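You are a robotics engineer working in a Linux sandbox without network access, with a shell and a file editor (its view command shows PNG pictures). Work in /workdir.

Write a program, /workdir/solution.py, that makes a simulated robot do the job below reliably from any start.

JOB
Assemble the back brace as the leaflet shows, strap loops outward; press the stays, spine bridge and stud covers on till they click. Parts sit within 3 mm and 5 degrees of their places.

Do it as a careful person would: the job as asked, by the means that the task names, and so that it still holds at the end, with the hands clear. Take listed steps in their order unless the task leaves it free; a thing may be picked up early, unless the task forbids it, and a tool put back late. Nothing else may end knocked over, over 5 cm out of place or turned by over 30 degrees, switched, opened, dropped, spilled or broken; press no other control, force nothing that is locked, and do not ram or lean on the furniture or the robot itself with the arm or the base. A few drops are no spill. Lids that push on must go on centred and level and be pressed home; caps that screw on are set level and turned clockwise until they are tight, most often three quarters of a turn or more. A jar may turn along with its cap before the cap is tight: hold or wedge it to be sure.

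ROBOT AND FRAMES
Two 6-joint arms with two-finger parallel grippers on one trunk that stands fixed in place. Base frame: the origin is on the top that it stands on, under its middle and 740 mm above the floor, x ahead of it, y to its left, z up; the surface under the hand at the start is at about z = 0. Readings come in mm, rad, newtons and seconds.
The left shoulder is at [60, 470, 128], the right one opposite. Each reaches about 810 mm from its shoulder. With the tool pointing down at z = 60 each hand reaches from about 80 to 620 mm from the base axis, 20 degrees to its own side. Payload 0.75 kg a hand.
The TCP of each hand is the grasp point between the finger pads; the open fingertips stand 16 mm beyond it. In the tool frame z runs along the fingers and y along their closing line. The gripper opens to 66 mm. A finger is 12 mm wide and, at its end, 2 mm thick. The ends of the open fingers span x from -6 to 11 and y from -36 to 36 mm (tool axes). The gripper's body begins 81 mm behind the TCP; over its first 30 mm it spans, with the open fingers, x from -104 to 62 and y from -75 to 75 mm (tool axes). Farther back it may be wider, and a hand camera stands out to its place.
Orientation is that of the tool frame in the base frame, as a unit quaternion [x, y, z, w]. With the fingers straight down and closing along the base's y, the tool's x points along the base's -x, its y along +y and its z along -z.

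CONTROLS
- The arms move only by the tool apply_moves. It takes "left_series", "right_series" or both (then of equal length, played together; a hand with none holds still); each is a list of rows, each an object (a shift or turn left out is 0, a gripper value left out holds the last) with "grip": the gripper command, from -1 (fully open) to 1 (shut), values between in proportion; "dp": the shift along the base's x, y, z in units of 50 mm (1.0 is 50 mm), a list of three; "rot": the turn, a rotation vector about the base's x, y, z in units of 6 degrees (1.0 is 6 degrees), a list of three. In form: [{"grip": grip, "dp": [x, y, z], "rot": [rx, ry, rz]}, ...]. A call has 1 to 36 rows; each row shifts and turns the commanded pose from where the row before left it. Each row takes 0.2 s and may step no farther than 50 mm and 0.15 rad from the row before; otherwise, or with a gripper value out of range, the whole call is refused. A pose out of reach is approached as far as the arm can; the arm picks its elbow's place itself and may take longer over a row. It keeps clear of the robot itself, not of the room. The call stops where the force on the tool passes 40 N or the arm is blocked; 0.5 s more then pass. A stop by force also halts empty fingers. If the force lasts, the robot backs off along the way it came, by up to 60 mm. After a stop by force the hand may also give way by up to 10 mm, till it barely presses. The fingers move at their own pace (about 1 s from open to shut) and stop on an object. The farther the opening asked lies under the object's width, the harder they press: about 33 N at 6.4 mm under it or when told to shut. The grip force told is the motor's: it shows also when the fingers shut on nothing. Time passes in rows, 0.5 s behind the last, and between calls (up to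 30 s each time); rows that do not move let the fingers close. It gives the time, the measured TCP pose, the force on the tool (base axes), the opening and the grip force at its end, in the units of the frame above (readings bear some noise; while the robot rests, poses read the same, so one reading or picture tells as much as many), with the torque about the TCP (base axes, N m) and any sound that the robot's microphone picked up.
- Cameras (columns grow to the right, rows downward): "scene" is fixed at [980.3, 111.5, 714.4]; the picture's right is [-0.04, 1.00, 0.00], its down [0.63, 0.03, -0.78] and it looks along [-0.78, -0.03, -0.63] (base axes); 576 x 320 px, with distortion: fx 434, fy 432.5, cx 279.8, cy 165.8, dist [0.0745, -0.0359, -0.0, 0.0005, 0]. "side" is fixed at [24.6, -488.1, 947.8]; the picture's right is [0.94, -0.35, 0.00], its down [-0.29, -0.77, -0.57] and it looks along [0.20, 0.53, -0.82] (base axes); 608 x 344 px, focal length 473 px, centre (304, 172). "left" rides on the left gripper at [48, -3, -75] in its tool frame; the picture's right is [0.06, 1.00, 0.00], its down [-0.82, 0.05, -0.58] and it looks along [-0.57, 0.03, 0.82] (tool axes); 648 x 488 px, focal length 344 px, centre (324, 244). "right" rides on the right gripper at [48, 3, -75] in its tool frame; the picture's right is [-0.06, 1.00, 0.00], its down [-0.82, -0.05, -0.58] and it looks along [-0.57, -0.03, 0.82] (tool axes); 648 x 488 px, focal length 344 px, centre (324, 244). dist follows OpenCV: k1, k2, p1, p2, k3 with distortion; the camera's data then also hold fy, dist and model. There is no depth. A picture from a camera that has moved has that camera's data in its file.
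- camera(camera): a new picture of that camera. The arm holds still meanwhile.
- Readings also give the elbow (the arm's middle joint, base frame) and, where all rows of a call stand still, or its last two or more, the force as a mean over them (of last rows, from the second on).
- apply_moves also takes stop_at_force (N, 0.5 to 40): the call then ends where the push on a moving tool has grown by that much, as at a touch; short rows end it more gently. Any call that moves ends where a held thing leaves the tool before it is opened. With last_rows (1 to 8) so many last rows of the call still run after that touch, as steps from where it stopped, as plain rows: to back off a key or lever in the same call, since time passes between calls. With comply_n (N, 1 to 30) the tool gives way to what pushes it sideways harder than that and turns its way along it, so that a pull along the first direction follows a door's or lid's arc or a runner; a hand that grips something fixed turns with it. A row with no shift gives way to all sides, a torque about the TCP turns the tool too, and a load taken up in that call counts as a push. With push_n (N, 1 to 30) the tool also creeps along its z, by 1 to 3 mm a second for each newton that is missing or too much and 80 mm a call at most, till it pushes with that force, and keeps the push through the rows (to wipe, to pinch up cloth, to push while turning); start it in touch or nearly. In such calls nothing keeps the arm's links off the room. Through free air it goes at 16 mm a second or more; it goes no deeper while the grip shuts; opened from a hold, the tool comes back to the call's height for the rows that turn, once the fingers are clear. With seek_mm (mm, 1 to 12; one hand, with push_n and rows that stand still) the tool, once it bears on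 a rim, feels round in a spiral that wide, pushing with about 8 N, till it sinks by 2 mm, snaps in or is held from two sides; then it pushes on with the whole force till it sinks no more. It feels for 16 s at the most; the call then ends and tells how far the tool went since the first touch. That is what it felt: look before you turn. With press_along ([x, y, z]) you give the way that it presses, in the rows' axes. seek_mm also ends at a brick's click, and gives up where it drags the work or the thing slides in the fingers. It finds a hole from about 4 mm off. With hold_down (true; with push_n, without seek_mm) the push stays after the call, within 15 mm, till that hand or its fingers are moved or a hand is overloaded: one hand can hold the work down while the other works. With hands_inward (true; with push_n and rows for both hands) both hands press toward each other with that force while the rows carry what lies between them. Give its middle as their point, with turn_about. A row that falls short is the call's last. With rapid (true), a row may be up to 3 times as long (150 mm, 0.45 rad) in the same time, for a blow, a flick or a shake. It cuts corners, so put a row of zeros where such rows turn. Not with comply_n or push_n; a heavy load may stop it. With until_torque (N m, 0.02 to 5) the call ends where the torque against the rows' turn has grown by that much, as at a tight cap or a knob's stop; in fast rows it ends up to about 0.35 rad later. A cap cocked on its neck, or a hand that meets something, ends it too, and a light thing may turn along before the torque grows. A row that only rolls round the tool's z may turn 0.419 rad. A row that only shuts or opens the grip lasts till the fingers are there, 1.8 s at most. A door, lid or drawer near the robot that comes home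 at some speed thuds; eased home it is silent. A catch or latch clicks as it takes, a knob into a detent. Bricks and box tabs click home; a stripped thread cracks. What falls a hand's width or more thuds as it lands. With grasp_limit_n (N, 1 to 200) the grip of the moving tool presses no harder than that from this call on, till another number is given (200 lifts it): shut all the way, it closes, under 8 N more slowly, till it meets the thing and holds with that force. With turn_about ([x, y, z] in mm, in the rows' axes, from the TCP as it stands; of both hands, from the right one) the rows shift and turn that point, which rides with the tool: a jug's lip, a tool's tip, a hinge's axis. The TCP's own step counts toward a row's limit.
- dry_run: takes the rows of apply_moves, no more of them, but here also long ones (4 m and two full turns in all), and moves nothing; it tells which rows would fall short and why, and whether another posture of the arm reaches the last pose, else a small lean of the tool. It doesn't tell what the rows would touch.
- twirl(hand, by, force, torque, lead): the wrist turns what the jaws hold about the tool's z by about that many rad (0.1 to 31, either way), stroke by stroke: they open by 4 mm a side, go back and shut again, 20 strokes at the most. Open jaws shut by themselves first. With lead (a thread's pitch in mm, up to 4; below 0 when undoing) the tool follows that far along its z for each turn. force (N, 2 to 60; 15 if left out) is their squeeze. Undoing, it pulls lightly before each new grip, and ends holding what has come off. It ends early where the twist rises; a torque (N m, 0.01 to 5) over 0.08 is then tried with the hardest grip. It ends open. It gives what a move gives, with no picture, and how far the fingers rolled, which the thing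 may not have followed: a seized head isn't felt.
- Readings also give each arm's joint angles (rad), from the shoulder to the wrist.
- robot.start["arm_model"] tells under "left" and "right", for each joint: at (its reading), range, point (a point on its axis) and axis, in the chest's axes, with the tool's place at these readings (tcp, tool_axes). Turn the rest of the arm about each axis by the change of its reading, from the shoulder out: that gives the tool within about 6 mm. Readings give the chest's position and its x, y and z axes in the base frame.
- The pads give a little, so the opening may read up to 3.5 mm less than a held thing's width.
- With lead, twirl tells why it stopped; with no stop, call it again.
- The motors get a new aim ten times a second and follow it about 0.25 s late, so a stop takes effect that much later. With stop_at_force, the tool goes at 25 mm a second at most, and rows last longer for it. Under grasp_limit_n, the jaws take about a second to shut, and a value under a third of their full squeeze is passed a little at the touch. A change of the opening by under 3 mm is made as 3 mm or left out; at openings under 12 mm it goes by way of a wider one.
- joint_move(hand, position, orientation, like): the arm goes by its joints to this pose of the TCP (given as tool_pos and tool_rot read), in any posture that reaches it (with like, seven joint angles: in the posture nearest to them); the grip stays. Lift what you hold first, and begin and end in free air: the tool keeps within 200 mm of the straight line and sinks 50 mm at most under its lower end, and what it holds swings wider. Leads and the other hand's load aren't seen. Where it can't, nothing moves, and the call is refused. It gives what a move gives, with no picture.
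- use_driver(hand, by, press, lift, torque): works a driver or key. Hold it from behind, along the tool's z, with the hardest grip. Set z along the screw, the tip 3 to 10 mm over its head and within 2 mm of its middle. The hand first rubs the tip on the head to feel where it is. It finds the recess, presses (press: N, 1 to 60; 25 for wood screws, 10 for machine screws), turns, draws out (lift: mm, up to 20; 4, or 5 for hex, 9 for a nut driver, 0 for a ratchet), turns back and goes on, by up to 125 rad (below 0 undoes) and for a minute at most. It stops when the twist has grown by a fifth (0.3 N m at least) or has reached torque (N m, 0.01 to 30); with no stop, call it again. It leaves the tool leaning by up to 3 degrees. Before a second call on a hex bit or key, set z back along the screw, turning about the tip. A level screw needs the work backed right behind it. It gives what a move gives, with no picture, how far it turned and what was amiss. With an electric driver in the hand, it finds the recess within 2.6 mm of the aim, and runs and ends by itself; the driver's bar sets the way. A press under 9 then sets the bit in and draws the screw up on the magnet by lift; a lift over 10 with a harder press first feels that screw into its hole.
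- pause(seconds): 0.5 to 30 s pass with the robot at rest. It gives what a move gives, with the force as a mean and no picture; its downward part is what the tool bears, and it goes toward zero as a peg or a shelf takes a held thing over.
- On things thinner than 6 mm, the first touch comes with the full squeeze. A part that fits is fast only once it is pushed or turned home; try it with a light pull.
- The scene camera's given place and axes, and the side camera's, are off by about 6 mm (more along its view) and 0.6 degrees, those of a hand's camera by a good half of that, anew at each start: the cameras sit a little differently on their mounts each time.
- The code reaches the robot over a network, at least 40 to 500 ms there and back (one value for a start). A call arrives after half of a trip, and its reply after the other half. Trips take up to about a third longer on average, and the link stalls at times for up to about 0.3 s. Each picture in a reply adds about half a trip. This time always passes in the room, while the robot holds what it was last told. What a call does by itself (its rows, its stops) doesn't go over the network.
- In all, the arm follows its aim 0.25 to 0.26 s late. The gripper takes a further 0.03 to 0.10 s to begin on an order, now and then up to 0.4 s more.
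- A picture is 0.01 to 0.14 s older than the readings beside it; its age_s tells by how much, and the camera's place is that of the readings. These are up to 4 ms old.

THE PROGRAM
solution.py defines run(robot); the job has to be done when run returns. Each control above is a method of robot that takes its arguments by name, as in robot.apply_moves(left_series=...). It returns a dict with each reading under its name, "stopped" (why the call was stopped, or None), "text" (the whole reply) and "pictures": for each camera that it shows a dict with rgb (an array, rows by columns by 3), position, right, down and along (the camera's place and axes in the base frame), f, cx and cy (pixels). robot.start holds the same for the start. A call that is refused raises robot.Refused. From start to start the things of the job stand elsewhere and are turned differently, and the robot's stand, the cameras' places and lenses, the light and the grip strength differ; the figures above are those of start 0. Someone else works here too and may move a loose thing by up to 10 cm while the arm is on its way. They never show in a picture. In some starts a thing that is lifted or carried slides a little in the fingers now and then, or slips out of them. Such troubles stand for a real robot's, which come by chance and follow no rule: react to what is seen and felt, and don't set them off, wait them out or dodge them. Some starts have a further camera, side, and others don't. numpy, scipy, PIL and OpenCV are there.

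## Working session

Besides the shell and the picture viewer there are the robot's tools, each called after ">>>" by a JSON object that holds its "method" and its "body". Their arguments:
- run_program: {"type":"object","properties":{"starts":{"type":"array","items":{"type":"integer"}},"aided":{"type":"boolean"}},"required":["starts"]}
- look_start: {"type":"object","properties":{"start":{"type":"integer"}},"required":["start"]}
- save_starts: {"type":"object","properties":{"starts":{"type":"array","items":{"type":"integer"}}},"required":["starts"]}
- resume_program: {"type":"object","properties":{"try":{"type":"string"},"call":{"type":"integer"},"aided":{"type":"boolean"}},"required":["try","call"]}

Start 0 reads:
t: 0.0
left_tool_pos: [305.7, 177.5, 253.3]
left_tool_rot: [0.003, 1.0, 0.008, -0.007]
left_force: [0.1, 0.9, 0.4]
left_ft_torque: [-0.02, -0.01, -0.01]
left_grip_width: 66.0
left_grip_force: 0.0
left_joint angles: [0.871, 0.096, 0.0, 1.368, 0.002, 1.698, 0.866]
left_elbow: [117.0, 403.1, 421.1]
right_tool_pos: [281.9, -60.6, 267.7]
right_tool_rot: [-0.003, 1.0, -0.01, -0.004]
right_force: [0.6, 0.6, 0.2]
right_ft_torque: [0.02, 0.01, -0.05]
right_grip_width: 66.0
right_grip_force: 0.0
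right_joint angles: [1.075, 0.459, 0.0, 0.784, -0.002, 1.922, 1.066]
right_elbow: [147.8, -306.0, 370.9]
chest position: [0.2, 0.1, 128.0]
chest axes: [[1.0, -0.0004, 0.0], [0.0004, 1.0, 0.0], [0.0, 0.0, 1.0]]
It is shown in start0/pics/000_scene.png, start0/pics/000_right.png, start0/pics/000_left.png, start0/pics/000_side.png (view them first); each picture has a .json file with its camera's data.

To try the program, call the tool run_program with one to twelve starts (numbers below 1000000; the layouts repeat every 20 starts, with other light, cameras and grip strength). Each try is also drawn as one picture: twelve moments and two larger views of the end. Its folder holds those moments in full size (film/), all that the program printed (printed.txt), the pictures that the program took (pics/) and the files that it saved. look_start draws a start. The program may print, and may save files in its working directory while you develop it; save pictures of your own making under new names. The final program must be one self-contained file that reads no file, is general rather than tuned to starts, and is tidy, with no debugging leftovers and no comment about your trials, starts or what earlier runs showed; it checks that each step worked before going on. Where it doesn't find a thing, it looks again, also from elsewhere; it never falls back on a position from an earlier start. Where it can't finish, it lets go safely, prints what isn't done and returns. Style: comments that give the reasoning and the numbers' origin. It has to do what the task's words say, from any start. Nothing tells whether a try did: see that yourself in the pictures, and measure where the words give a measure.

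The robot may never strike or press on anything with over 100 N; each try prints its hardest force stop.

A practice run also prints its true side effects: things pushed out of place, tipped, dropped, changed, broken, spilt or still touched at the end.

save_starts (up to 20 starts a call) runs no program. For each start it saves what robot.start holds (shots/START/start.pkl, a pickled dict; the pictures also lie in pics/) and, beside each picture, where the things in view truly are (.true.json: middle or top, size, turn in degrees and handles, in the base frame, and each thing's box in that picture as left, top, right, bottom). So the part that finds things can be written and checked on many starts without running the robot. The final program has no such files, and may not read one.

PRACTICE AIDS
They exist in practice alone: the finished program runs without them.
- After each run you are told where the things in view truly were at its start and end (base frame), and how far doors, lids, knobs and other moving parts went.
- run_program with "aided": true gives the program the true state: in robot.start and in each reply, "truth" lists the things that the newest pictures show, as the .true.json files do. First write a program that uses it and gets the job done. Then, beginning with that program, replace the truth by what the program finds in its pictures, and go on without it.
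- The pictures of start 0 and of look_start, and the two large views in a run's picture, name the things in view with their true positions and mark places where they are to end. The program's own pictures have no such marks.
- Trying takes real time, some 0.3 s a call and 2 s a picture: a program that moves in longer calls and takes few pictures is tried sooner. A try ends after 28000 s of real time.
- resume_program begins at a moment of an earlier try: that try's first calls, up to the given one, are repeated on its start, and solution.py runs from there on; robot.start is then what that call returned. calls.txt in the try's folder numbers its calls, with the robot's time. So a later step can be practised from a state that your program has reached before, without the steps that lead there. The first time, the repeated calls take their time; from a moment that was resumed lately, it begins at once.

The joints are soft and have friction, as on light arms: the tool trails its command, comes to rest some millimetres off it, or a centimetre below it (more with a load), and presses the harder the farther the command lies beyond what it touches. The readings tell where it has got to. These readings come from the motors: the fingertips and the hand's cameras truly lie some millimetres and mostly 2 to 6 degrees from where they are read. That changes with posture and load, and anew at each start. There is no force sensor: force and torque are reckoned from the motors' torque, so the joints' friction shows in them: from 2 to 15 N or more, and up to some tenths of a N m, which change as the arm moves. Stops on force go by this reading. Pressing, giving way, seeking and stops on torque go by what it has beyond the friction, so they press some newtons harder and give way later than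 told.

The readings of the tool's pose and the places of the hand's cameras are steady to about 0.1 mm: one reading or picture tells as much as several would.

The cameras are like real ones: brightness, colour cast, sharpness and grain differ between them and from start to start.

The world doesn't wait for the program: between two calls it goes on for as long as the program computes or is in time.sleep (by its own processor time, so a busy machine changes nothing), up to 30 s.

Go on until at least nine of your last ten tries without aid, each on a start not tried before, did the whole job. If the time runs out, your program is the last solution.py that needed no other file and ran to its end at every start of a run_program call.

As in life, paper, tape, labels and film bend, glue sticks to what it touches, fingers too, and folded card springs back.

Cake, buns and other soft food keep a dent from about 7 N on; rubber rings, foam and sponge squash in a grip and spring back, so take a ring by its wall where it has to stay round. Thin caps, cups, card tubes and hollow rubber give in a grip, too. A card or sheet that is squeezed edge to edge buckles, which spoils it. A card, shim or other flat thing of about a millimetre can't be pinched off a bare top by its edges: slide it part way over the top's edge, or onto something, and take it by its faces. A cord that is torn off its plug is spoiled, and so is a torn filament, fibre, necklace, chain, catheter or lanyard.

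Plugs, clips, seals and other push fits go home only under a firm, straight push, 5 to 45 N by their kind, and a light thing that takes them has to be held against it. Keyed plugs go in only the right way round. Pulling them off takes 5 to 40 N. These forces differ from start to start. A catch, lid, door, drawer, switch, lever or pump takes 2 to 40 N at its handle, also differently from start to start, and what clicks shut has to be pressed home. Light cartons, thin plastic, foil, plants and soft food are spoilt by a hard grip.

```bash
cd /workdir; ls -laR . | head -60; nproc; free -g; python3 -c "import cv2, numpy, scipy; print(cv2.__version__, numpy.__version__, scipy.__version__)"; for f in start0/pics/*.json; do echo $f; cat $f; echo; done
```

```text
.:
total 16
drwxr-xr-x  4 agent agent 4096 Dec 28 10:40 .
drwxr-xr-x 22 root  root  4096 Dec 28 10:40 ..
drwxr-xr-x  2 agent agent 4096 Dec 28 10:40 pics
drwxr-xr-x  3 agent agent 4096 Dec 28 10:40 start0

./pics:
total 8
drwxr-xr-x 2 agent agent 4096 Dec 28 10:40 .
drwxr-xr-x 4 agent agent 4096 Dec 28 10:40 ..

./start0:
total 12
drwxr-xr-x 3 agent agent 4096 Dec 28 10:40 .
drwxr-xr-x 4 agent agent 4096 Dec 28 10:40 ..
drwxr-xr-x 2 agent agent 4096 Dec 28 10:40 pics

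./start0/pics:
total 1536
drwxr-xr-x 2 agent agent   4096 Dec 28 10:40 .
drwxr-xr-x 3 agent agent   4096 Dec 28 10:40 ..
-rw-r--r-- 1 agent agent    195 Jan  1  1970 000_left.json
-rw-r--r-- 1 agent agent 487352 Jan  1  1970 000_left.png
-rw-r--r-- 1 agent agent    195 Jan  1  1970 000_right.json
-rw-r--r-- 1 agent agent 412271 Jan  1  1970 000_right.png
-rw-r--r-- 1 agent agent    270 Jan  1  1970 000_scene.json
-rw-r--r-- 1 agent agent 312562 Jan  1  1970 000_scene.png
-rw-r--r-- 1 agent agent    194 Jan  1  1970 000_side.json
-rw-r--r-- 1 agent agent 331343 Jan  1  1970 000_side.png
2
               total        used        free      shared  buff/cache   available
Mem:               3           0           3           0           0           3
Swap:              0           0           0
4.12.0 2.3.5 1.16.1
start0/pics/000_left.json
{"position": [259.0, 173.8, 328.4], "right": [-0.0557, 0.9983, 0.0169], "down": [0.8255, 0.0365, 0.5632], "along": [0.5616, 0.0454, -0.8261], "f": 344.0, "cx": 324.0, "cy": 244.0, "age_s": 0.046}
start0/pics/000_right.json
{"position": [233.9, -56.4, 342.7], "right": [0.0519, 0.9984, -0.0202], "down": [0.8227, -0.0313, 0.5677], "along": [0.5662, -0.046, -0.823], "f": 344.0, "cx": 324.0, "cy": 244.0, "age_s": 0.047}
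start0/pics/000_scene.json
{"position": [980.3, 111.5, 714.4], "right": [-0.0449, 0.999, 0.0], "down": [0.6287, 0.0282, -0.7772], "along": [-0.7764, -0.0349, -0.6293], "f": 434.0, "cx": 279.8, "cy": 165.8, "fy": 432.5, "dist": [0.0745, -0.0359, -0.0, 0.0005, 0], "model": "radial", "age_s": 0.092}
start0/pics/000_side.json
{"position": [24.6, -488.1, 947.8], "right": [0.9367, -0.3502, 0.0], "down": [-0.2886, -0.7718, -0.5666], "along": [0.1984, 0.5307, -0.824], "f": 472.6, "cx": 304.0, "cy": 172.0, "age_s": 0.121}
```

View /workdir/start0/pics/000_scene.png

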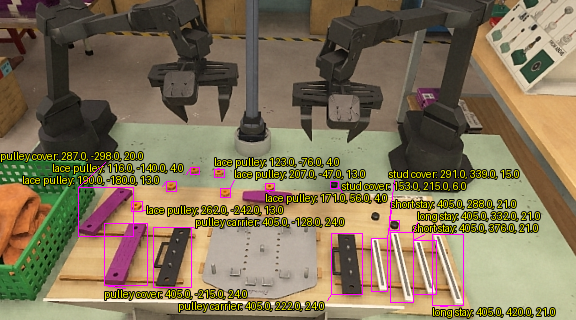

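View /workdir/start0/pics/000_right.png

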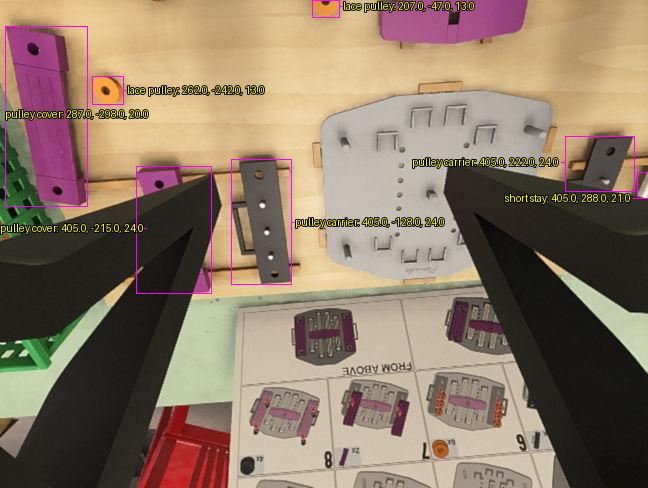

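View /workdir/start0/pics/000_left.png

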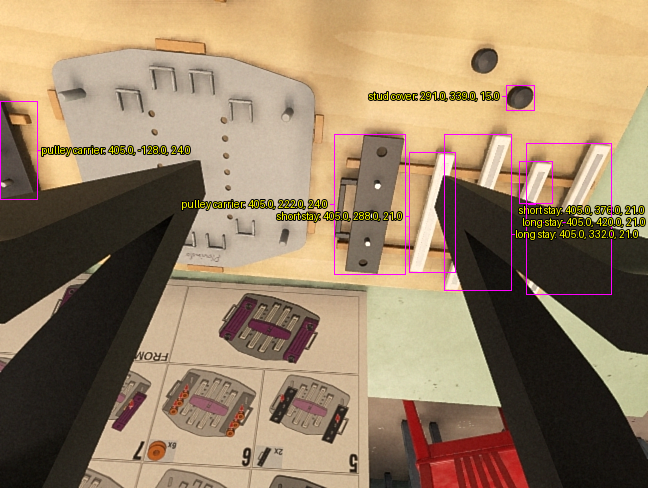

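View /workdir/start0/pics/000_side.png

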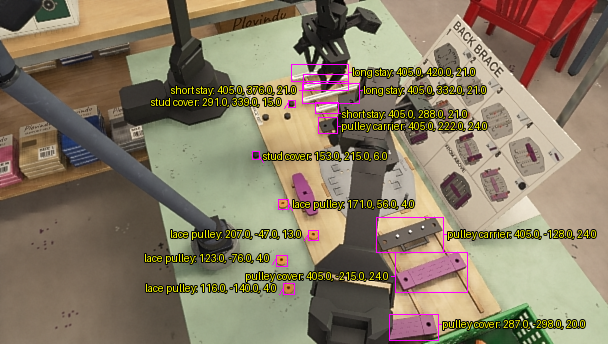

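>>> {"method": "save_starts", "body": {"starts": [0,1,2,3,4,5,6,7,8,9,10,11,12,13,14,15,16,17,18,19]}}

```text
shots/0: start.pkl, pics/000_scene.true.json, pics/000_right.true.json, pics/000_left.true.json, pics/000_side.true.json
shots/1: start.pkl, pics/000_scene.true.json, pics/000_right.true.json, pics/000_left.true.json, pics/000_side.true.json
shots/2: start.pkl, pics/000_scene.true.json, pics/000_right.true.json, pics/000_left.true.json, pics/000_side.true.json
shots/3: start.pkl, pics/000_scene.true.json, pics/000_right.true.json, pics/000_left.true.json, pics/000_side.true.json
shots/4: start.pkl, pics/000_scene.true.json, pics/000_right.true.json, pics/000_left.true.json, pics/000_side.true.json
shots/5: start.pkl, pics/000_scene.true.json, pics/000_right.true.json, pics/000_left.true.json, pics/000_side.true.json
shots/6: start.pkl, pics/000_scene.true.json, pics/000_right.true.json, pics/000_left.true.json, pics/000_side.true.json
shots/7: start.pkl, pics/000_scene.true.json, pics/000_right.true.json, pics/000_left.true.json, pics/000_side.true.json
shots/8: start.pkl, pics/000_scene.true.json, pics/000_right.true.json, pics/000_left.true.json, pics/000_side.true.json
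shots/9: start.pkl, pics/000_scene.true.json, pics/000_right.true.json, pics/000_left.true.json, pics/000_side.true.json
shots/10: start.pkl, pics/000_scene.true.json, pics/000_right.true.json, pics/000_left.true.json, pics/000_side.true.json
shots/11: start.pkl, pics/000_scene.true.json, pics/000_right.true.json, pics/000_left.true.json, pics/000_side.true.json
shots/12: start.pkl, pics/000_scene.true.json, pics/000_right.true.json, pics/000_left.true.json, pics/000_side.true.json
shots/13: start.pkl, pics/000_scene.true.json, pics/000_right.true.json, pics/000_left.true.json, pics/000_side.true.json
shots/14: start.pkl, pics/000_scene.true.json, pics/000_right.true.json, pics/000_left.true.json, pics/000_side.true.json
shots/15: start.pkl, pics/000_scene.true.json, pics/000_right.true.json, pics/000_left.true.json, pics/000_side.true.json
shots/16: start.pkl, pics/000_scene.true.json, pics/000_right.true.json, pics/000_left.true.json, pics/000_side.true.json
shots/17: start.pkl, pics/000_scene.true.json, pics/000_right.true.json, pics/000_left.true.json, pics/000_side.true.json
shots/18: start.pkl, pics/000_scene.true.json, pics/000_right.true.json, pics/000_left.true.json, pics/000_side.true.json
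shots/19: start.pkl, pics/000_scene.true.json, pics/000_right.true.json, pics/000_left.true.json, pics/000_side.true.json
```

>>> {"method": "look_start", "body": {"start": 1}}

```text
t: 0.0
left_tool_pos: [345.8, 67.2, 213.5]
left_tool_rot: [0.004, 1.0, 0.01, -0.007]
left_force: [-0.6, 0.5, -1.0]
left_ft_torque: [-0.02, 0.03, 0.03]
left_grip_width: 66.0
left_grip_force: 0.0
left_joint angles: [0.953, 0.534, 0.0, 0.845, 0.002, 1.787, 0.946]
left_elbow: [177.9, 303.9, 355.9]
right_tool_pos: [355.2, -219.4, 215.3]
right_tool_rot: [-0.002, 1.0, -0.008, -0.007]
right_force: [0.3, -0.4, -0.7]
right_ft_torque: [0.02, 0.01, 0.05]
right_grip_width: 66.0
right_grip_force: 0.0
right_joint angles: [0.705, 0.108, 0.0, 1.478, -0.002, 1.576, 0.7]
right_elbow: [130.1, -411.1, 420.1]
chest position: [0.1, -0.0, 128.0]
chest axes: [[1.0, -0.0004, 0.0], [0.0004, 1.0, 0.0], [0.0, 0.0, 1.0]]
pictures: runs/002_start1/pics/000_scene.png, runs/002_start1/pics/000_right.png, runs/002_start1/pics/000_left.png, runs/002_start1/pics/000_side.png
```

```bash
cd /workdir; ls shots/0 shots/0/pics runs/*; for f in shots/0/pics/*.true.json; do echo $f; cat $f; echo; done; python3 -c "
import pickle
s=pickle.load(open('shots/0/start.pkl','rb'))
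for k,v in s.items():
    if k=='pictures':
        for c,p in v.items(): print(c,{kk:(vv.shape if kk=='rgb' else vv) for kk,vv in p.items()})
    else: print(k,repr(v))
"
```

```text
runs/002_start1:
pics

shots/0:
pics
start.pkl

shots/0/pics:
000_left.json
000_left.png
000_left.true.json
000_right.json
000_right.png
000_right.true.json
000_scene.json
000_scene.png
000_scene.true.json
000_side.json
000_side.png
000_side.true.json
shots/0/pics/000_left.true.json
{"time_s": 0.0, "things": [{"name": "pulley carrier", "centre": [405.0, -128.0, 24.0], "size": [52.0, 146.0, 14.0], "yaw": -90.0, "tilt": 0, "foot_top_z": [17.0, 31.0], "box": [0, 101, 37, 199]}, {"name": "lace pulley", "centre": [171.0, 56.0, 4.0], "size": [20.0, 20.0, 8.0], "yaw": 90.0, "tilt": 0, "foot_top_z": [0.0, 8.0]}, {"name": "lace pulley", "centre": [262.0, -242.0, 13.0], "size": [20.0, 20.0, 8.0], "yaw": -96.0, "tilt": 0, "foot_top_z": [9.0, 17.0]}, {"name": "lace pulley", "centre": [116.0, -140.0, 4.0], "size": [20.0, 20.0, 8.0], "yaw": -172.0, "tilt": 0, "foot_top_z": [0.0, 8.0]}, {"name": "pulley cover", "centre": [405.0, -215.0, 24.0], "size": [36.0, 146.0, 14.0], "yaw": -90.0, "tilt": 0, "foot_top_z": [17.0, 31.0]}, {"name": "pulley carrier", "centre": [405.0, 222.0, 24.0], "size": [52.0, 146.0, 14.0], "yaw": -90.0, "tilt": 0, "foot_top_z": [17.0, 31.0], "box": [334, 134, 405, 274]}, {"name": "lace pulley", "centre": [190.0, -180.0, 13.0], "size": [20.0, 20.0, 8.0], "yaw": 22.0, "tilt": 0, "foot_top_z": [9.0, 17.0]}, {"name": "lace pulley", "centre": [207.0, -47.0, 13.0], "size": [20.0, 20.0, 8.0], "yaw": 158.0, "tilt": 0, "foot_top_z": [9.0, 17.0]}, {"name": "lace pulley", "centre": [123.0, -76.0, 4.0], "size": [20.0, 20.0, 8.0], "yaw": -83.0, "tilt": 0, "foot_top_z": [0.0, 8.0]}, {"name": "pulley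 cover", "centre": [287.0, -298.0, 20.0], "size": [36.0, 146.0, 14.0], "yaw": -103.0, "tilt": 3, "foot_top_z": [9.0, 32.0]}, {"name": "short stay", "centre": [405.0, 376.0, 21.0], "size": [14.0, 128.0, 8.0], "yaw": -90.0, "tilt": 0, "foot_top_z": [17.0, 25.0], "box": [519, 161, 552, 203]}, {"name": "long stay", "centre": [405.0, 420.0, 21.0], "size": [14.0, 168.0, 8.0], "yaw": -90.0, "tilt": 0, "foot_top_z": [17.0, 25.0], "box": [526, 143, 611, 294]}, {"name": "long stay", "centre": [405.0, 332.0, 21.0], "size": [14.0, 168.0, 8.0], "yaw": -90.0, "tilt": 0, "foot_top_z": [17.0, 25.0], "box": [444, 134, 511, 290]}, {"name": "short stay", "centre": [405.0, 288.0, 21.0], "size": [14.0, 128.0, 8.0], "yaw": -90.0, "tilt": 0, "foot_top_z": [17.0, 25.0], "box": [409, 152, 455, 272]}, {"name": "stud cover", "centre": [153.0, 215.0, 6.0], "size": [18.0, 18.0, 12.0], "yaw": 79.0, "tilt": 0, "foot_top_z": [0.0, 12.0]}, {"name": "stud cover", "centre": [291.0, 339.0, 15.0], "size": [18.0, 18.0, 12.0], "yaw": -84.0, "tilt": 0, "foot_top_z": [9.0, 21.0], "box": [506, 85, 534, 110]}]}
shots/0/pics/000_right.true.json
{"time_s": 0.0, "things": [{"name": "pulley carrier", "centre": [405.0, -128.0, 24.0], "size": [52.0, 146.0, 14.0], "yaw": -90.0, "tilt": 0, "foot_top_z": [17.0, 31.0], "box": [231, 159, 291, 284]}, {"name": "lace pulley", "centre": [171.0, 56.0, 4.0], "size": [20.0, 20.0, 8.0], "yaw": 90.0, "tilt": 0, "foot_top_z": [0.0, 8.0]}, {"name": "lace pulley", "centre": [262.0, -242.0, 13.0], "size": [20.0, 20.0, 8.0], "yaw": -96.0, "tilt": 0, "foot_top_z": [9.0, 17.0], "box": [92, 76, 123, 104]}, {"name": "lace pulley", "centre": [116.0, -140.0, 4.0], "size": [20.0, 20.0, 8.0], "yaw": -172.0, "tilt": 0, "foot_top_z": [0.0, 8.0]}, {"name": "pulley cover", "centre": [405.0, -215.0,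 24.0], "size": [36.0, 146.0, 14.0], "yaw": -90.0, "tilt": 0, "foot_top_z": [17.0, 31.0], "box": [136, 166, 211, 293]}, {"name": "pulley carrier", "centre": [405.0, 222.0, 24.0], "size": [52.0, 146.0, 14.0], "yaw": -90.0, "tilt": 0, "foot_top_z": [17.0, 31.0], "box": [565, 136, 634, 191]}, {"name": "lace pulley", "centre": [190.0, -180.0, 13.0], "size": [20.0, 20.0, 8.0], "yaw": 22.0, "tilt": 0, "foot_top_z": [9.0, 17.0]}, {"name": "lace pulley", "centre": [207.0, -47.0, 13.0], "size": [20.0, 20.0, 8.0], "yaw": 158.0, "tilt": 0, "foot_top_z": [9.0, 17.0], "box": [312, 0, 339, 17]}, {"name": "lace pulley", "centre": [123.0, -76.0, 4.0], "size": [20.0, 20.0, 8.0], "yaw": -83.0, "tilt": 0, "foot_top_z": [0.0, 8.0]}, {"name": "pulley cover", "centre": [287.0, -298.0, 20.0], "size": [36.0, 146.0, 14.0], "yaw": -103.0, "tilt": 3, "foot_top_z": [9.0, 32.0], "box": [5, 26, 87, 206]}, {"name": "short stay", "centre": [405.0, 376.0, 21.0], "size": [14.0, 128.0, 8.0], "yaw": -90.0, "tilt": 0, "foot_top_z": [17.0, 25.0]}, {"name": "long stay", "centre": [405.0, 420.0, 21.0], "size": [14.0, 168.0, 8.0], "yaw": -90.0, "tilt": 0, "foot_top_z": [17.0, 25.0]}, {"name": "long stay", "centre": [405.0, 332.0, 21.0], "size": [14.0, 168.0, 8.0], "yaw": -90.0, "tilt": 0, "foot_top_z": [17.0, 25.0]}, {"name": "short stay", "centre": [405.0, 288.0, 21.0], "size": [14.0, 128.0, 8.0], "yaw": -90.0, "tilt": 0, "foot_top_z": [17.0, 25.0], "box": [637, 172, 648, 198]}, {"name": "stud cover", "centre": [153.0, 215.0, 6.0], "size": [18.0, 18.0, 12.0], "yaw": 79.0, "tilt": 0, "foot_top_z": [0.0, 12.0]}, {"name": "stud cover", "centre": [291.0, 339.0, 15.0], "size": [18.0, 18.0, 12.0], "yaw": -84.0, "tilt": 0, "foot_top_z": [9.0, 21.0]}]}
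shots/0/pics/000_scene.true.json
{"time_s": 0.0, "things": [{"name": "pulley carrier", "centre": [405.0, -128.0, 24.0], "size": [52.0, 146.0, 14.0], "yaw": -90.0, "tilt": 0, "foot_top_z": [17.0, 31.0], "box": [153, 227, 191, 287]}, {"name": "lace pulley", "centre": [171.0, 56.0, 4.0], "size": [20.0, 20.0, 8.0], "yaw": 90.0, "tilt": 0, "foot_top_z": [0.0, 8.0], "box": [265, 183, 274, 190]}, {"name": "lace pulley", "centre": [262.0, -242.0, 13.0], "size": [20.0, 20.0, 8.0], "yaw": -96.0, "tilt": 0, "foot_top_z": [9.0, 17.0], "box": [131, 201, 142, 211]}, {"name": "lace pulley", "centre": [116.0, -140.0, 4.0], "size": [20.0, 20.0, 8.0], "yaw": -172.0, "tilt": 0, "foot_top_z": [0.0, 8.0], "box": [190, 167, 199, 174]}, {"name": "pulley cover", "centre": [405.0, -215.0, 24.0], "size": [36.0, 146.0, 14.0], "yaw": -90.0, "tilt": 0, "foot_top_z": [17.0, 31.0], "box": [104, 223, 147, 285]}, {"name": "pulley carrier", "centre": [405.0, 222.0, 24.0], "size": [52.0, 146.0, 14.0], "yaw": -90.0, "tilt": 0, "foot_top_z": [17.0, 31.0], "box": [331, 233, 362, 294]}, {"name": "lace pulley", "centre": [190.0, -180.0, 13.0], "size": [20.0, 20.0, 8.0], "yaw": 22.0, "tilt": 0, "foot_top_z": [9.0, 17.0], "box": [166, 181, 176, 191]}, {"name": "lace pulley", "centre": [207.0, -47.0, 13.0], "size": [20.0, 20.0, 8.0], "yaw": 158.0, "tilt": 0, "foot_top_z": [9.0, 17.0], "box": [220, 188, 230, 197]}, {"name": "lace pulley", "centre": [123.0, -76.0, 4.0], "size": [20.0, 20.0, 8.0], "yaw": -83.0, "tilt": 0, "foot_top_z": [0.0, 8.0], "box": [214, 169, 224, 177]}, {"name": "pulley cover", "centre": [287.0, -298.0, 20.0], "size": [36.0, 146.0, 14.0], "yaw": -103.0, "tilt": 3, "foot_top_z": [9.0, 32.0], "box": [78, 187, 133, 236]}, {"name": "short stay", "centre": [405.0, 376.0, 21.0], "size": [14.0, 128.0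, 8.0], "yaw": -90.0, "tilt": 0, "foot_top_z": [17.0, 25.0], "box": [413, 240, 436, 294]}, {"name": "long stay", "centre": [405.0, 420.0, 21.0], "size": [14.0, 168.0, 8.0], "yaw": -90.0, "tilt": 0, "foot_top_z": [17.0, 25.0], "box": [432, 234, 463, 305]}, {"name": "long stay", "centre": [405.0, 332.0, 21.0], "size": [14.0, 168.0, 8.0], "yaw": -90.0, "tilt": 0, "foot_top_z": [17.0, 25.0], "box": [390, 232, 413, 302]}, {"name": "short stay", "centre": [405.0, 288.0, 21.0], "size": [14.0, 128.0, 8.0], "yaw": -90.0, "tilt": 0, "foot_top_z": [17.0, 25.0], "box": [371, 238, 387, 291]}, {"name": "stud cover", "centre": [153.0, 215.0, 6.0], "size": [18.0, 18.0, 12.0], "yaw": 79.0, "tilt": 0, "foot_top_z": [0.0, 12.0], "box": [330, 181, 338, 188]}, {"name": "stud cover", "centre": [291.0, 339.0, 15.0], "size": [18.0, 18.0, 12.0], "yaw": -84.0, "tilt": 0, "foot_top_z": [9.0, 21.0], "box": [389, 220, 399, 230]}]}
shots/0/pics/000_side.true.json
{"time_s": 0.0, "things": [{"name": "pulley carrier", "centre": [405.0, -128.0, 24.0], "size": [52.0, 146.0, 14.0], "yaw": -90.0, "tilt": 0, "foot_top_z": [17.0, 31.0], "box": [376, 217, 443, 252]}, {"name": "lace pulley", "centre": [171.0, 56.0, 4.0], "size": [20.0, 20.0, 8.0], "yaw": 90.0, "tilt": 0, "foot_top_z": [0.0, 8.0], "box": [278, 199, 288, 209]}, {"name": "lace pulley", "centre": [262.0, -242.0, 13.0], "size": [20.0, 20.0, 8.0], "yaw": -96.0, "tilt": 0, "foot_top_z": [9.0, 17.0]}, {"name": "lace pulley", "centre": [116.0, -140.0, 4.0], "size": [20.0, 20.0, 8.0], "yaw": -172.0, "tilt": 0, "foot_top_z": [0.0, 8.0], "box": [283, 283, 294, 294]}, {"name": "pulley cover", "centre": [405.0, -215.0, 24.0], "size": [36.0, 146.0, 14.0], "yaw": -90.0, "tilt": 0, "foot_top_z": [17.0, 31.0], "box": [395, 252, 467, 292]}, {"name": "pulley carrier",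 "centre": [405.0, 222.0, 24.0], "size": [52.0, 146.0, 14.0], "yaw": -90.0, "tilt": 0, "foot_top_z": [17.0, 31.0], "box": [318, 117, 337, 133]}, {"name": "lace pulley", "centre": [190.0, -180.0, 13.0], "size": [20.0, 20.0, 8.0], "yaw": 22.0, "tilt": 0, "foot_top_z": [9.0, 17.0]}, {"name": "lace pulley", "centre": [207.0, -47.0, 13.0], "size": [20.0, 20.0, 8.0], "yaw": 158.0, "tilt": 0, "foot_top_z": [9.0, 17.0], "box": [308, 230, 318, 240]}, {"name": "lace pulley", "centre": [123.0, -76.0, 4.0], "size": [20.0, 20.0, 8.0], "yaw": -83.0, "tilt": 0, "foot_top_z": [0.0, 8.0], "box": [276, 255, 287, 266]}, {"name": "pulley cover", "centre": [287.0, -298.0, 20.0], "size": [36.0, 146.0, 14.0], "yaw": -103.0, "tilt": 3, "foot_top_z": [9.0, 32.0], "box": [389, 314, 438, 340]}, {"name": "short stay", "centre": [405.0, 376.0, 21.0], "size": [14.0, 128.0, 8.0], "yaw": -90.0, "tilt": 0, "foot_top_z": [17.0, 25.0], "box": [303, 74, 348, 90]}, {"name": "long stay", "centre": [405.0, 420.0, 21.0], "size": [14.0, 168.0, 8.0], "yaw": -90.0, "tilt": 0, "foot_top_z": [17.0, 25.0], "box": [291, 64, 348, 81]}, {"name": "long stay", "centre": [405.0, 332.0, 21.0], "size": [14.0, 168.0, 8.0], "yaw": -90.0, "tilt": 0, "foot_top_z": [17.0, 25.0], "box": [302, 83, 359, 103]}, {"name": "short stay", "centre": [405.0, 288.0, 21.0], "size": [14.0, 128.0, 8.0], "yaw": -90.0, "tilt": 0, "foot_top_z": [17.0, 25.0], "box": [315, 102, 338, 113]}, {"name": "stud cover", "centre": [153.0, 215.0, 6.0], "size": [18.0, 18.0, 12.0], "yaw": 79.0, "tilt": 0, "foot_top_z": [0.0, 12.0], "box": [252, 151, 259, 159]}, {"name": "stud cover", "centre": [291.0, 339.0, 15.0], "size": [18.0, 18.0, 12.0], "yaw": -84.0, "tilt": 0, "foot_top_z": [9.0, 21.0], "box": [288, 100, 295, 107]}]}
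stopped None
text 't: 0.0\nleft_tool_pos: [305.7, 177.5, 253.3]\nleft_tool_rot: [0.003, 1.0, 0.008, -0.007]\nleft_force: [0.1, 0.9, 0.4]\nleft_ft_torque: [-0.02, -0.01, -0.01]\nleft_grip_width: 66.0\nleft_grip_force: 0.0\nleft_joint angles: [0.871, 0.096, 0.0, 1.368, 0.002, 1.698, 0.866]\nleft_elbow: [117.0, 403.1, 421.1]\nright_tool_pos: [281.9, -60.6, 267.7]\nright_tool_rot: [-0.003, 1.0, -0.01, -0.004]\nright_force: [0.6, 0.6, 0.2]\nright_ft_torque: [0.02, 0.01, -0.05]\nright_grip_width: 66.0\nright_grip_force: 0.0\nright_joint angles: [1.075, 0.459, 0.0, 0.784, -0.002, 1.922, 1.066]\nright_elbow: [147.8, -306.0, 370.9]\nchest position: [0.2, 0.1, 128.0]\nchest axes: [[1.0, -0.0004, 0.0], [0.0004, 1.0, 0.0], [0.0, 0.0, 1.0]]'
t 0.0
left_tool_pos [305.7, 177.5, 253.3]
left_tool_rot [0.003, 1.0, 0.008, -0.007]
left_force [0.1, 0.9, 0.4]
left_ft_torque [-0.02, -0.01, -0.01]
left_grip_width 66.0
left_grip_force 0.0
left_joint angles [0.871, 0.096, 0.0, 1.368, 0.002, 1.698, 0.866]
left_elbow [117.0, 403.1, 421.1]
right_tool_pos [281.9, -60.6, 267.7]
right_tool_rot [-0.003, 1.0, -0.01, -0.004]
right_force [0.6, 0.6, 0.2]
right_ft_torque [0.02, 0.01, -0.05]
right_grip_width 66.0
right_grip_force 0.0
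right_joint angles [1.075, 0.459, 0.0, 0.784, -0.002, 1.922, 1.066]
right_elbow [147.8, -306.0, 370.9]
chest position [0.2, 0.1, 128.0]
chest axes [[1.0, -0.0004, 0.0], [0.0004, 1.0, 0.0], [0.0, 0.0, 1.0]]
scene {'position': array([980.3, 111.5, 714.4]), 'right': array([-0.0449,  0.999 ,  0.    ]), 'down': array([ 0.6287,  0.0282, -0.7772]), 'along': array([-0.7764, -0.0349, -0.6293]), 'f': 434.0, 'cx': 279.8, 'cy': 165.8, 'fy': 432.5, 'dist': array([ 0.0745, -0.0359, -0.    ,  0.0005,  0.    ]), 'model': 'radial', 'age_s': 0.092, 'rgb': (320, 576, 3)}
right {'position': array([233.9, -56.4, 342.7]), 'right': array([ 0.0519,  0.9984, -0.0202]), 'down': array([ 0.8227, -0.0313,  0.5677]), 'along': array([ 0.5662, -0.046 , -0.823 ]), 'f': 344.0, 'cx': 324.0, 'cy': 244.0, 'age_s': 0.047, 'rgb': (488, 648, 3)}
left {'position': array([259. , 173.8, 328.4]), 'right': array([-0.0557,  0.9983,  0.0169]), 'down': array([0.8255, 0.0365, 0.5632]), 'along': array([ 0.5616,  0.0454, -0.8261]), 'f': 344.0, 'cx': 324.0, 'cy': 244.0, 'age_s': 0.046, 'rgb': (488, 648, 3)}
side {'position': array([  24.6, -488.1,  947.8]), 'right': array([ 0.9367, -0.3502,  0.    ]), 'down': array([-0.2886, -0.7718, -0.5666]), 'along': array([ 0.1984,  0.5307, -0.824 ]), 'f': 472.6, 'cx': 304.0, 'cy': 172.0, 'age_s': 0.121, 'rgb': (344, 608, 3)}
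arm_model {'left': {'at': [0.87109, 0.09529, 0.0, 1.36851, 0.00105, 1.69908, 0.86638], 'range': [[-3.05433, 3.05433], [-1.81514, 1.22173], [0.0, 0.0], [0.03491, 3.10669], [-3.05433, 3.05433], [-1.8326, 2.19911], [-3.05433, 3.05433]], 'point': [[60.0, 470.0, -48.0], [60.0, 470.0, 0.0], [60.0, 470.0, 0.0], [116.6, 402.8, 293.0], [244.6, 250.7, 314.4], [308.6, 174.6, 325.1], [307.1, 176.2, 220.3]], 'axis': [[0.0, 0.0, -1.0], [0.7651, 0.644, 0.0], [0.0, 0.0, 0.0], [0.7651, 0.644, 0.0], [-0.6403, 0.7607, -0.1068], [0.7651, 0.6439, -0.0011], [0.0145, -0.0156, 0.9998]], 'slides': [False, False, False, False, False, False, False], 'tcp': [305.8, 177.7, 125.4], 'tool_axes': [[-0.9999, 0.0041, 0.0137], [0.0043, 0.9999, 0.0155], [-0.0137, 0.0156, -0.9998]]}, 'right': {'at': [1.07547, 0.45902, 0.0, 0.78348, -0.00157, 1.92108, 1.06657], 'range': [[-3.05433, 3.05433], [-1.81514, 1.22173], [0.0, 0.0], [0.03491, 3.10669], [-3.05433, 3.05433], [-1.8326, 2.19911], [-3.05433, 3.05433]], 'point': [[60.0, -470.0, -48.0], [60.0, -470.0, 0.0], [60.0, -470.0, 0.0], [148.6, -306.1, 242.6], [238.6, -139.5, 307.1], [283.6, -56.2, 339.3], [282.6, -58.3, 234.6]], 'axis': [[0.0, 0.0, 1.0], [-0.8798, 0.4753, 0.0], [0.0, 0.0, 0.0], [-0.8798, 0.4753, 0.0], [0.45, 0.8328, 0.3224], [-0.8796, 0.4758, -0.0014], [-0.0093, -0.0202, -0.9998]], 'slides': [False, False, False, False, False, False, False], 'tcp': [281.8, -60.2, 139.6], 'tool_axes': [[-0.9999, -0.0075, 0.0086], [-0.0077, 0.9998, -0.0201], [-0.0085, -0.0201, -0.9998]]}}
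```

View /workdir/runs/002_start1/pics/000_scene.png

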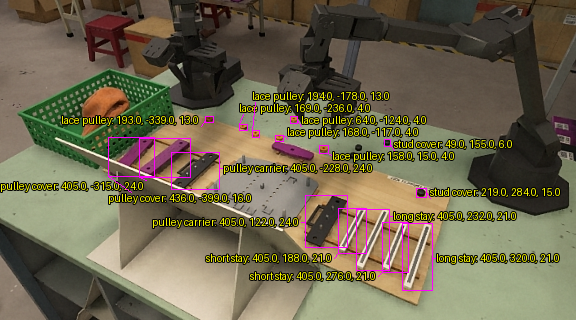

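View /workdir/runs/002_start1/pics/000_side.png

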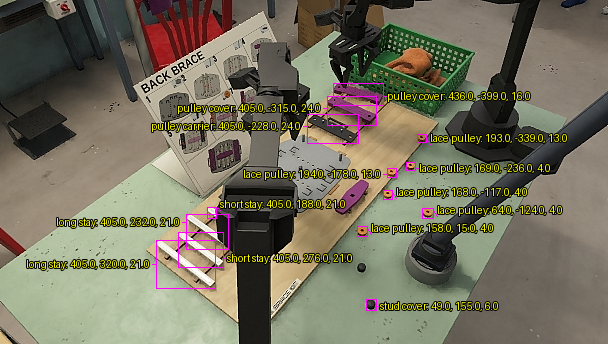

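```bash
cd /workdir; cat > show.py <<'E'
import pickle, json, sys, numpy as np, cv2
for cam in ['scene','side','left','right']:
    ims=[]
    for i in range(20):
        s=pickle.load(open(f'shots/{i}/start.pkl','rb'))
        p=s['pictures'].get(cam)
        if p is None: im=np.zeros((320,576,3),np.uint8)
        else: im=p['rgb'][:,:,::-1].copy()
        im=cv2.resize(im,(576,320) if cam in('scene','side') else (486,366))
        cv2.putText(im,str(i),(5,20),0,0.7,(0,255,255),2)
        ims.append(im)
    for k in range(2):
        sub=ims[k*10:(k+1)*10]+[np.zeros_like(ims[0])]*2
        cv2.imwrite(f'/tmp/m_{cam}_{k}.png',np.vstack([np.hstack(sub[r*3:r*3+3]) for r in range(4)]))
for i in range(20):
    s=pickle.load(open(f'shots/{i}/start.pkl','rb'))
    t=json.load(open(f'shots/{i}/pics/000_scene.true.json'))['things']
    print(i,{c:p['rgb'].shape for c,p in s['pictures'].items()},s['left_tool_pos'],s['right_tool_pos'],s['chest position'])
    print('   ',' | '.join(f"{x['name'].replace('pulley ','p').replace('lace ','')} {[int(v) for v in x['centre']]} {int(x['yaw'])}"+(f" T{x['tilt']}" if x['tilt'] else '') for x in t))
E
python3 show.py
```

```text
0 {'scene': (320, 576, 3), 'right': (488, 648, 3), 'left': (488, 648, 3), 'side': (344, 608, 3)} [305.7, 177.5, 253.3] [281.9, -60.6, 267.7] [0.2, 0.1, 128.0]
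    pcarrier [405, -128, 24] -90 | pulley [171, 56, 4] 90 | pulley [262, -242, 13] -96 | pulley [116, -140, 4] -172 | pcover [405, -215, 24] -90 | pcarrier [405, 222, 24] -90 | pulley [190, -180, 13] 22 | pulley [207, -47, 13] 158 | pulley [123, -76, 4] -83 | pcover [287, -298, 20] -103 T3 | short stay [405, 376, 21] -90 | long stay [405, 420, 21] -90 | long stay [405, 332, 21] -90 | short stay [405, 288, 21] -90 | stud cover [153, 215, 6] 79 | stud cover [291, 339, 15] -84
1 {'scene': (320, 576, 3), 'right': (488, 648, 3), 'left': (488, 648, 3), 'side': (344, 608, 3)} [345.8, 67.2, 213.5] [355.2, -219.4, 215.3] [0.1, -0.0, 128.0]
    pcarrier [405, -228, 24] -90 | pulley [169, -236, 4] 46 | pulley [193, -339, 13] -40 | pulley [194, -178, 13] -165 | pcover [405, -315, 24] -90 | pcarrier [405, 122, 24] -90 | pulley [158, 15, 4] 162 | pulley [64, -124, 4] -101 | pulley [168, -117, 4] 172 | pcover [436, -399, 16] 103 | short stay [405, 276, 21] -90 | long stay [405, 320, 21] -90 | long stay [405, 232, 21] -90 | short stay [405, 188, 21] -90 | stud cover [49, 155, 6] -102 | stud cover [219, 284, 15] 115
2 {'scene': (320, 576, 3), 'right': (488, 648, 3), 'left': (488, 648, 3), 'side': (344, 608, 3)} [359.0, 213.7, 215.1] [323.1, -138.1, 214.8] [0.2, 0.1, 128.1]
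    pcarrier [405, -128, 24] -90 | pulley [150, -113, 4] -44 | pulley [150, -230, 4] 155 | pulley [238, -31, 13] -169 | pcover [405, -215, 24] -90 | pcarrier [405, 222, 24] -90 | pulley [169, -190, 4] 111 | pulley [146, -3, 4] 22 | pulley [121, -64, 4] -47 | pcover [405, -290, 24] -90 | short stay [405, 376, 21] -90 | long stay [405, 420, 21] -90 | long stay [405, 332, 21] -90 | short stay [405, 288, 21] -90 | stud cover [282, 298, 15] -56 | stud cover [176, 275, 6] -73
3 {'scene': (320, 576, 3), 'right': (488, 648, 3), 'left': (488, 648, 3), 'side': (344, 608, 3)} [319.9, 270.8, 293.8] [286.7, -7.7, 212.9] [0.2, 0.1, 127.9]
    pcarrier [320, -52, 22] -90 T5 | pulley [283, -186, 13] -94 | pulley [178, -133, 9] 104 T34 | pulley [109, -75, 4] 141 | pcover [457, -185, 16] 88 | pcarrier [405, 272, 24] -90 | pulley [141, -179, 4] 98 | pulley [142, 35, 4] 139 | pulley [120, 120, 4] 111 | pcover [365, -268, 16] 90 | short stay [405, 426, 21] -90 | long stay [405, 470, 21] -90 | long stay [405, 382, 21] -90 | short stay [405, 338, 21] -90 | stud cover [238, 394, 15] -35 | stud cover [141, 363, 6] 160
4 {'scene': (320, 576, 3), 'right': (488, 648, 3), 'left': (488, 648, 3), 'side': (344, 608, 3)} [344.3, 75.0, 213.9] [320.0, -270.0, 270.6] [0.1, 0.1, 128.1]
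    pcarrier [405, -228, 24] -90 | pulley [114, -104, 4] -58 | pulley [270, -227, 13] -70 | pulley [251, -342, 13] -47 | pcover [425, -296, 20] 96 T3 | pcarrier [405, 122, 24] -90 | pulley [145, -163, 4] 121 | pulley [149, -331, 4] -116 | pulley [158, -251, 4] 166 | pcover [506, -371, 17] 98 T8 | short stay [405, 276, 21] -90 | long stay [405, 320, 21] -90 | long stay [405, 232, 21] -90 | short stay [405, 188, 21] -90 | stud cover [248, 90, 15] 31 | stud cover [148, 289, 6] -34
5 {'scene': (320, 576, 3), 'right': (488, 648, 3), 'left': (488, 648, 3), 'side': (344, 608, 3)} [399.2, 444.9, 265.9] [394.8, -470.0, 201.8] [0.1, 0.0, 128.1]
    pcarrier [326, -71, 23] -97 T5 | pulley [201, -14, 13] 119 | pulley [91, 43, 4] 105 | pulley [201, -94, 13] 160 | pcover [449, -144, 16] -88 | pcarrier [405, 272, 24] -90 | pulley [154, -175, 4] 104 | pulley [77, 122, 4] 178 | pulley [76, 2, 4] -15 | pcover [353, -220, 16] 79 | short stay [405, 426, 21] -90 | long stay [405, 470, 21] -90 | long stay [405, 382, 21] -90 | short stay [405, 338, 21] -90 | stud cover [294, 489, 15] -40 | stud cover [256, 406, 15] 77
6 {'scene': (320, 576, 3), 'right': (488, 648, 3), 'left': (488, 648, 3), 'side': (344, 608, 3)} [343.9, 76.4, 213.6] [369.0, -193.9, 215.0] [-0.0, 0.1, 127.8]
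    pcarrier [405, -228, 24] -90 | pulley [160, -108, 4] -154 | pulley [189, -320, 13] 143 | pulley [223, -250, 13] -169 | pcover [405, -315, 24] -90 | pcarrier [405, 122, 24] -90 | pulley [282, -202, 13] -166 | pulley [148, -258, 4] 145 | pulley [148, -176, 4] 85 | pcover [405, -390, 24] -90 | short stay [405, 276, 21] -90 | long stay [405, 320, 21] -90 | long stay [405, 232, 21] -90 | short stay [405, 188, 21] -90 | stud cover [279, 232, 15] 73 | stud cover [233, 91, 15] 133
7 {'scene': (320, 576, 3), 'right': (488, 648, 3), 'left': (488, 648, 3), 'side': (344, 608, 3)} [330.5, 125.0, 267.9] [370.3, -190.3, 215.0] [0.1, -0.2, 128.2]
    pcarrier [391, -184, 24] -100 | pulley [145, 42, 4] 142 | pulley [189, -110, 13] -91 | pulley [97, -42, 4] 175 | pcover [405, -265, 24] -90 | pcarrier [405, 172, 24] -90 | pulley [157, -182, 4] -41 | pulley [148, -45, 4] -64 | pulley [146, -279, 4] -109 | pcover [482, -333, 13] -103 T5 | short stay [405, 326, 21] -90 | long stay [405, 370, 21] -90 | long stay [405, 282, 21] -90 | short stay [405, 238, 21] -90 | stud cover [269, 290, 15] -83 | stud cover [262, 244, 15] -99
8 {'scene': (320, 576, 3), 'right': (488, 648, 3), 'left': (488, 648, 3), 'side': (344, 608, 3)} [373.8, 186.8, 215.1] [322.6, -141.8, 214.6] [0.1, 0.1, 128.0]
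    pcarrier [405, -128, 24] -90 | pulley [221, -227, 13] 121 | pulley [150, -22, 4] 154 | pulley [166, 21, 4] -87 | pcover [358, -212, 16] -70 | pcarrier [405, 222, 24] -90 | pulley [117, 91, 4] 178 | pulley [230, -98, 13] 38 | pulley [189, -181, 13] -23 | pcover [481, -249, 21] 11 T4 | short stay [405, 376, 21] -90 | long stay [405, 420, 21] -90 | long stay [405, 332, 21] -90 | short stay [405, 288, 21] -90 | stud cover [188, 281, 15] -122 | stud cover [273, 435, 15] 86
9 {'scene': (320, 576, 3), 'right': (488, 648, 3), 'left': (488, 648, 3), 'side': (344, 608, 3)} [342.6, 82.8, 213.6] [415.1, -287.8, 215.3] [-0.0, -0.1, 128.1]
    pcarrier [367, -219, 23] 84 T5 | pulley [143, -129, 4] -14 | pulley [211, -159, 13] -27 | pulley [84, -77, 4] -124 | pcover [350, -300, 16] 99 | pcarrier [405, 122, 24] -90 | pulley [192, -222, 13] -170 | pulley [79, -189, 4] -179 | pulley [260, -215, 13] 126 | pcover [405, -390, 24] -90 | short stay [405, 276, 21] -90 | long stay [405, 320, 21] -90 | long stay [405, 232, 21] -90 | short stay [405, 188, 21] -90 | stud cover [247, 240, 15] 53 | stud cover [253, 337, 15] -30
10 {'scene': (320, 576, 3), 'right': (488, 648, 3), 'left': (488, 648, 3), 'side': (344, 608, 3)} [327.1, 132.5, 214.8] [339.4, -92.8, 239.4] [-0.1, 0.1, 128.2]
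    pcarrier [405, -128, 24] -90 | pulley [178, -182, 9] -1 T34 | pulley [230, -36, 13] 51 | pulley [145, -40, 4] 88 | pcover [374, -210, 16] 69 | pcarrier [405, 222, 24] -90 | pulley [156, 2, 4] -123 | pulley [188, -93, 13] -36 | pulley [248, -241, 13] -173 | pcover [405, -290, 24] -90 | short stay [405, 376, 21] -90 | long stay [405, 420, 21] -90 | long stay [405, 332, 21] -90 | short stay [405, 288, 21] -90 | stud cover [144, 344, 6] 89 | stud cover [150, 214, 6] 20
11 {'scene': (320, 576, 3), 'right': (488, 648, 3), 'left': (488, 648, 3), 'side': (344, 608, 3)} [321.8, 145.4, 215.1] [324.4, -137.4, 235.8] [-0.1, 0.1, 128.0]
    pcarrier [405, -178, 24] -90 | pulley [259, -229, 13] 110 | pulley [157, -197, 4] -102 | pulley [180, -101, 10] -48 T44 | pcover [442, -262, 16] -90 | pcarrier [405, 172, 24] -90 | pulley [227, -99, 13] -7 | pulley [225, -277, 13] 100 | pulley [142, -279, 4] 99 | pcover [405, -340, 24] -90 | short stay [405, 326, 21] -90 | long stay [405, 370, 21] -90 | long stay [405, 282, 21] -90 | short stay [405, 238, 21] -90 | stud cover [150, 147, 6] 116 | stud cover [227, 158, 15] 162
12 {'scene': (320, 576, 3), 'right': (488, 648, 3), 'left': (488, 648, 3), 'side': (344, 608, 3)} [303.8, 181.4, 266.4] [323.3, -137.9, 215.0] [-0.0, 0.1, 128.1]
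    pcarrier [405, -128, 24] -90 | pulley [112, 67, 4] 101 | pulley [149, -3, 4] 164 | pulley [104, -94, 4] 97 | pcover [426, -230, 16] 87 | pcarrier [405, 222, 24] -90 | pulley [145, -185, 4] -57 | pulley [234, -185, 13] 93 | pulley [201, -239, 13] -30 | pcover [405, -290, 24] -90 | short stay [405, 376, 21] -90 | long stay [405, 420, 21] -90 | long stay [405, 332, 21] -90 | short stay [405, 288, 21] -90 | stud cover [289, 417, 15] -112 | stud cover [150, 268, 6] 149
13 {'scene': (320, 576, 3), 'right': (488, 648, 3), 'left': (488, 648, 3), 'side': (344, 608, 3)} [324.0, 140.9, 215.1] [327.7, -129.1, 236.6] [0.0, 0.0, 128.1]
    pcarrier [385, -141, 21] 82 T4 | pulley [189, -204, 13] -45 | pulley [168, 101, 4] 163 | pulley [144, -241, 4] 125 | pcover [405, -215, 24] -90 | pcarrier [405, 222, 24] -90 | pulley [171, -108, 4] -150 | pulley [231, -122, 13] -5 | pulley [133, -60, 4] 41 | pcover [323, -302, 16] -102 | short stay [405, 376, 21] -90 | long stay [405, 420, 21] -90 | long stay [405, 332, 21] -90 | short stay [405, 288, 21] -90 | stud cover [213, 327, 15] -19 | stud cover [145, 209, 6] -40
14 {'scene': (320, 576, 3), 'right': (488, 648, 3), 'left': (488, 648, 3), 'side': (344, 608, 3)} [314.8, 160.9, 278.3] [341.2, -84.6, 214.4] [0.2, -0.0, 127.9]
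    pcarrier [405, -128, 24] -90 | pulley [146, -162, 4] 29 | pulley [164, 46, 4] 82 | pulley [88, -15, 4] 111 | pcover [356, -191, 16] 92 | pcarrier [405, 222, 24] -90 | pulley [195, -90, 13] 82 | pulley [253, -135, 13] -60 | pulley [156, -225, 4] -88 | pcover [426, -314, 16] -93 | short stay [405, 376, 21] -90 | long stay [405, 420, 21] -90 | long stay [405, 332, 21] -90 | short stay [405, 288, 21] -90 | stud cover [276, 425, 15] 55 | stud cover [254, 312, 15] 50
15 {'scene': (320, 576, 3), 'right': (488, 648, 3), 'left': (488, 648, 3), 'side': (344, 608, 3)} [280.9, 66.8, 266.2] [316.0, -157.6, 243.7] [-0.1, -0.1, 127.9]
    pcarrier [350, -229, 24] -67 | pulley [164, -75, 4] -149 | pulley [155, -166, 4] 93 | pulley [272, -238, 13] -42 | pcover [405, -315, 24] -90 | pcarrier [405, 122, 24] -90 | pulley [141, -242, 4] -109 | pulley [191, -207, 13] -27 | pulley [119, -71, 4] 104 | pcover [405, -390, 24] -90 | short stay [405, 276, 21] -90 | long stay [405, 320, 21] -90 | long stay [405, 232, 21] -90 | short stay [405, 188, 21] -90 | stud cover [215, 93, 15] -116 | stud cover [272, 239, 15] -96
16 {'scene': (320, 576, 3), 'right': (488, 648, 3), 'left': (488, 648, 3), 'side': (344, 608, 3)} [278.9, 74.5, 268.0] [363.3, -204.3, 215.3] [-0.1, 0.0, 128.0]
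    pcarrier [363, -225, 23] -93 T5 | pulley [198, -199, 13] 107 | pulley [138, -42, 4] -117 | pulley [175, -118, 8] 12 T27 | pcover [450, -314, 16] -77 | pcarrier [405, 122, 24] -90 | pulley [216, -338, 13] -4 | pulley [148, -302, 4] -69 | pulley [124, -227, 4] 178 | pcover [405, -390, 24] -90 | short stay [405, 276, 21] -90 | long stay [405, 320, 21] -90 | long stay [405, 232, 21] -90 | short stay [405, 188, 21] -90 | stud cover [157, 206, 6] -172 | stud cover [218, 273, 15] -117
17 {'scene': (320, 576, 3), 'right': (488, 648, 3), 'left': (488, 648, 3), 'side': (344, 608, 3)} [339.5, 94.7, 240.2] [355.3, -218.6, 215.7] [-0.2, 0.1, 127.9]
    pcarrier [405, -228, 24] -90 | pulley [230, -195, 13] 176 | pulley [74, 8, 4] -20 | pulley [240, -258, 13] 92 | pcover [405, -315, 24] -90 | pcarrier [405, 122, 24] -90 | pulley [214, -135, 13] 130 | pulley [168, -27, 4] 67 | pulley [60, -94, 4] 113 | pcover [355, -392, 16] 95 | short stay [405, 276, 21] -90 | long stay [405, 320, 21] -90 | long stay [405, 232, 21] -90 | short stay [405, 188, 21] -90 | stud cover [192, 97, 15] 129 | stud cover [41, 123, 6] 123
18 {'scene': (320, 576, 3), 'right': (488, 648, 3), 'left': (488, 648, 3), 'side': (344, 608, 3)} [323.5, 140.8, 214.6] [335.6, -103.7, 213.8] [-0.2, -0.1, 128.1]
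    pcarrier [318, -165, 22] 86 T5 | pulley [244, -92, 13] -120 | pulley [142, -22, 4] -66 | pulley [147, -284, 4] -62 | pcover [405, -265, 24] -90 | pcarrier [405, 172, 24] -90 | pulley [181, -138, 10] 169 T44 | pulley [181, -208, 11] 147 T44 | pulley [137, 22, 4] -63 | pcover [405, -340, 24] -90 | short stay [405, 326, 21] -90 | long stay [405, 370, 21] -90 | long stay [405, 282, 21] -90 | short stay [405, 238, 21] -90 | stud cover [246, 170, 15] 160 | stud cover [163, 211, 6] -29
19 {'scene': (320, 576, 3), 'right': (488, 648, 3), 'left': (488, 648, 3), 'side': (344, 608, 3)} [348.6, 230.1, 215.5] [330.6, -119.9, 214.4] [-0.0, -0.1, 127.9]
    pcarrier [405, -128, 24] -90 | pulley [250, -235, 13] 80 | pulley [156, 27, 4] -168 | pulley [148, -136, 4] 139 | pcover [367, -220, 16] -86 | pcarrier [405, 222, 24] -90 | pulley [150, 107, 4] 115 | pulley [173, -233, 4] 103 | pulley [155, -44, 4] 38 | pcover [405, -290, 24] -90 | short stay [405, 376, 21] -90 | long stay [405, 420, 21] -90 | long stay [405, 332, 21] -90 | short stay [405, 288, 21] -90 | stud cover [263, 396, 15] -150 | stud cover [195, 266, 15] -90
```

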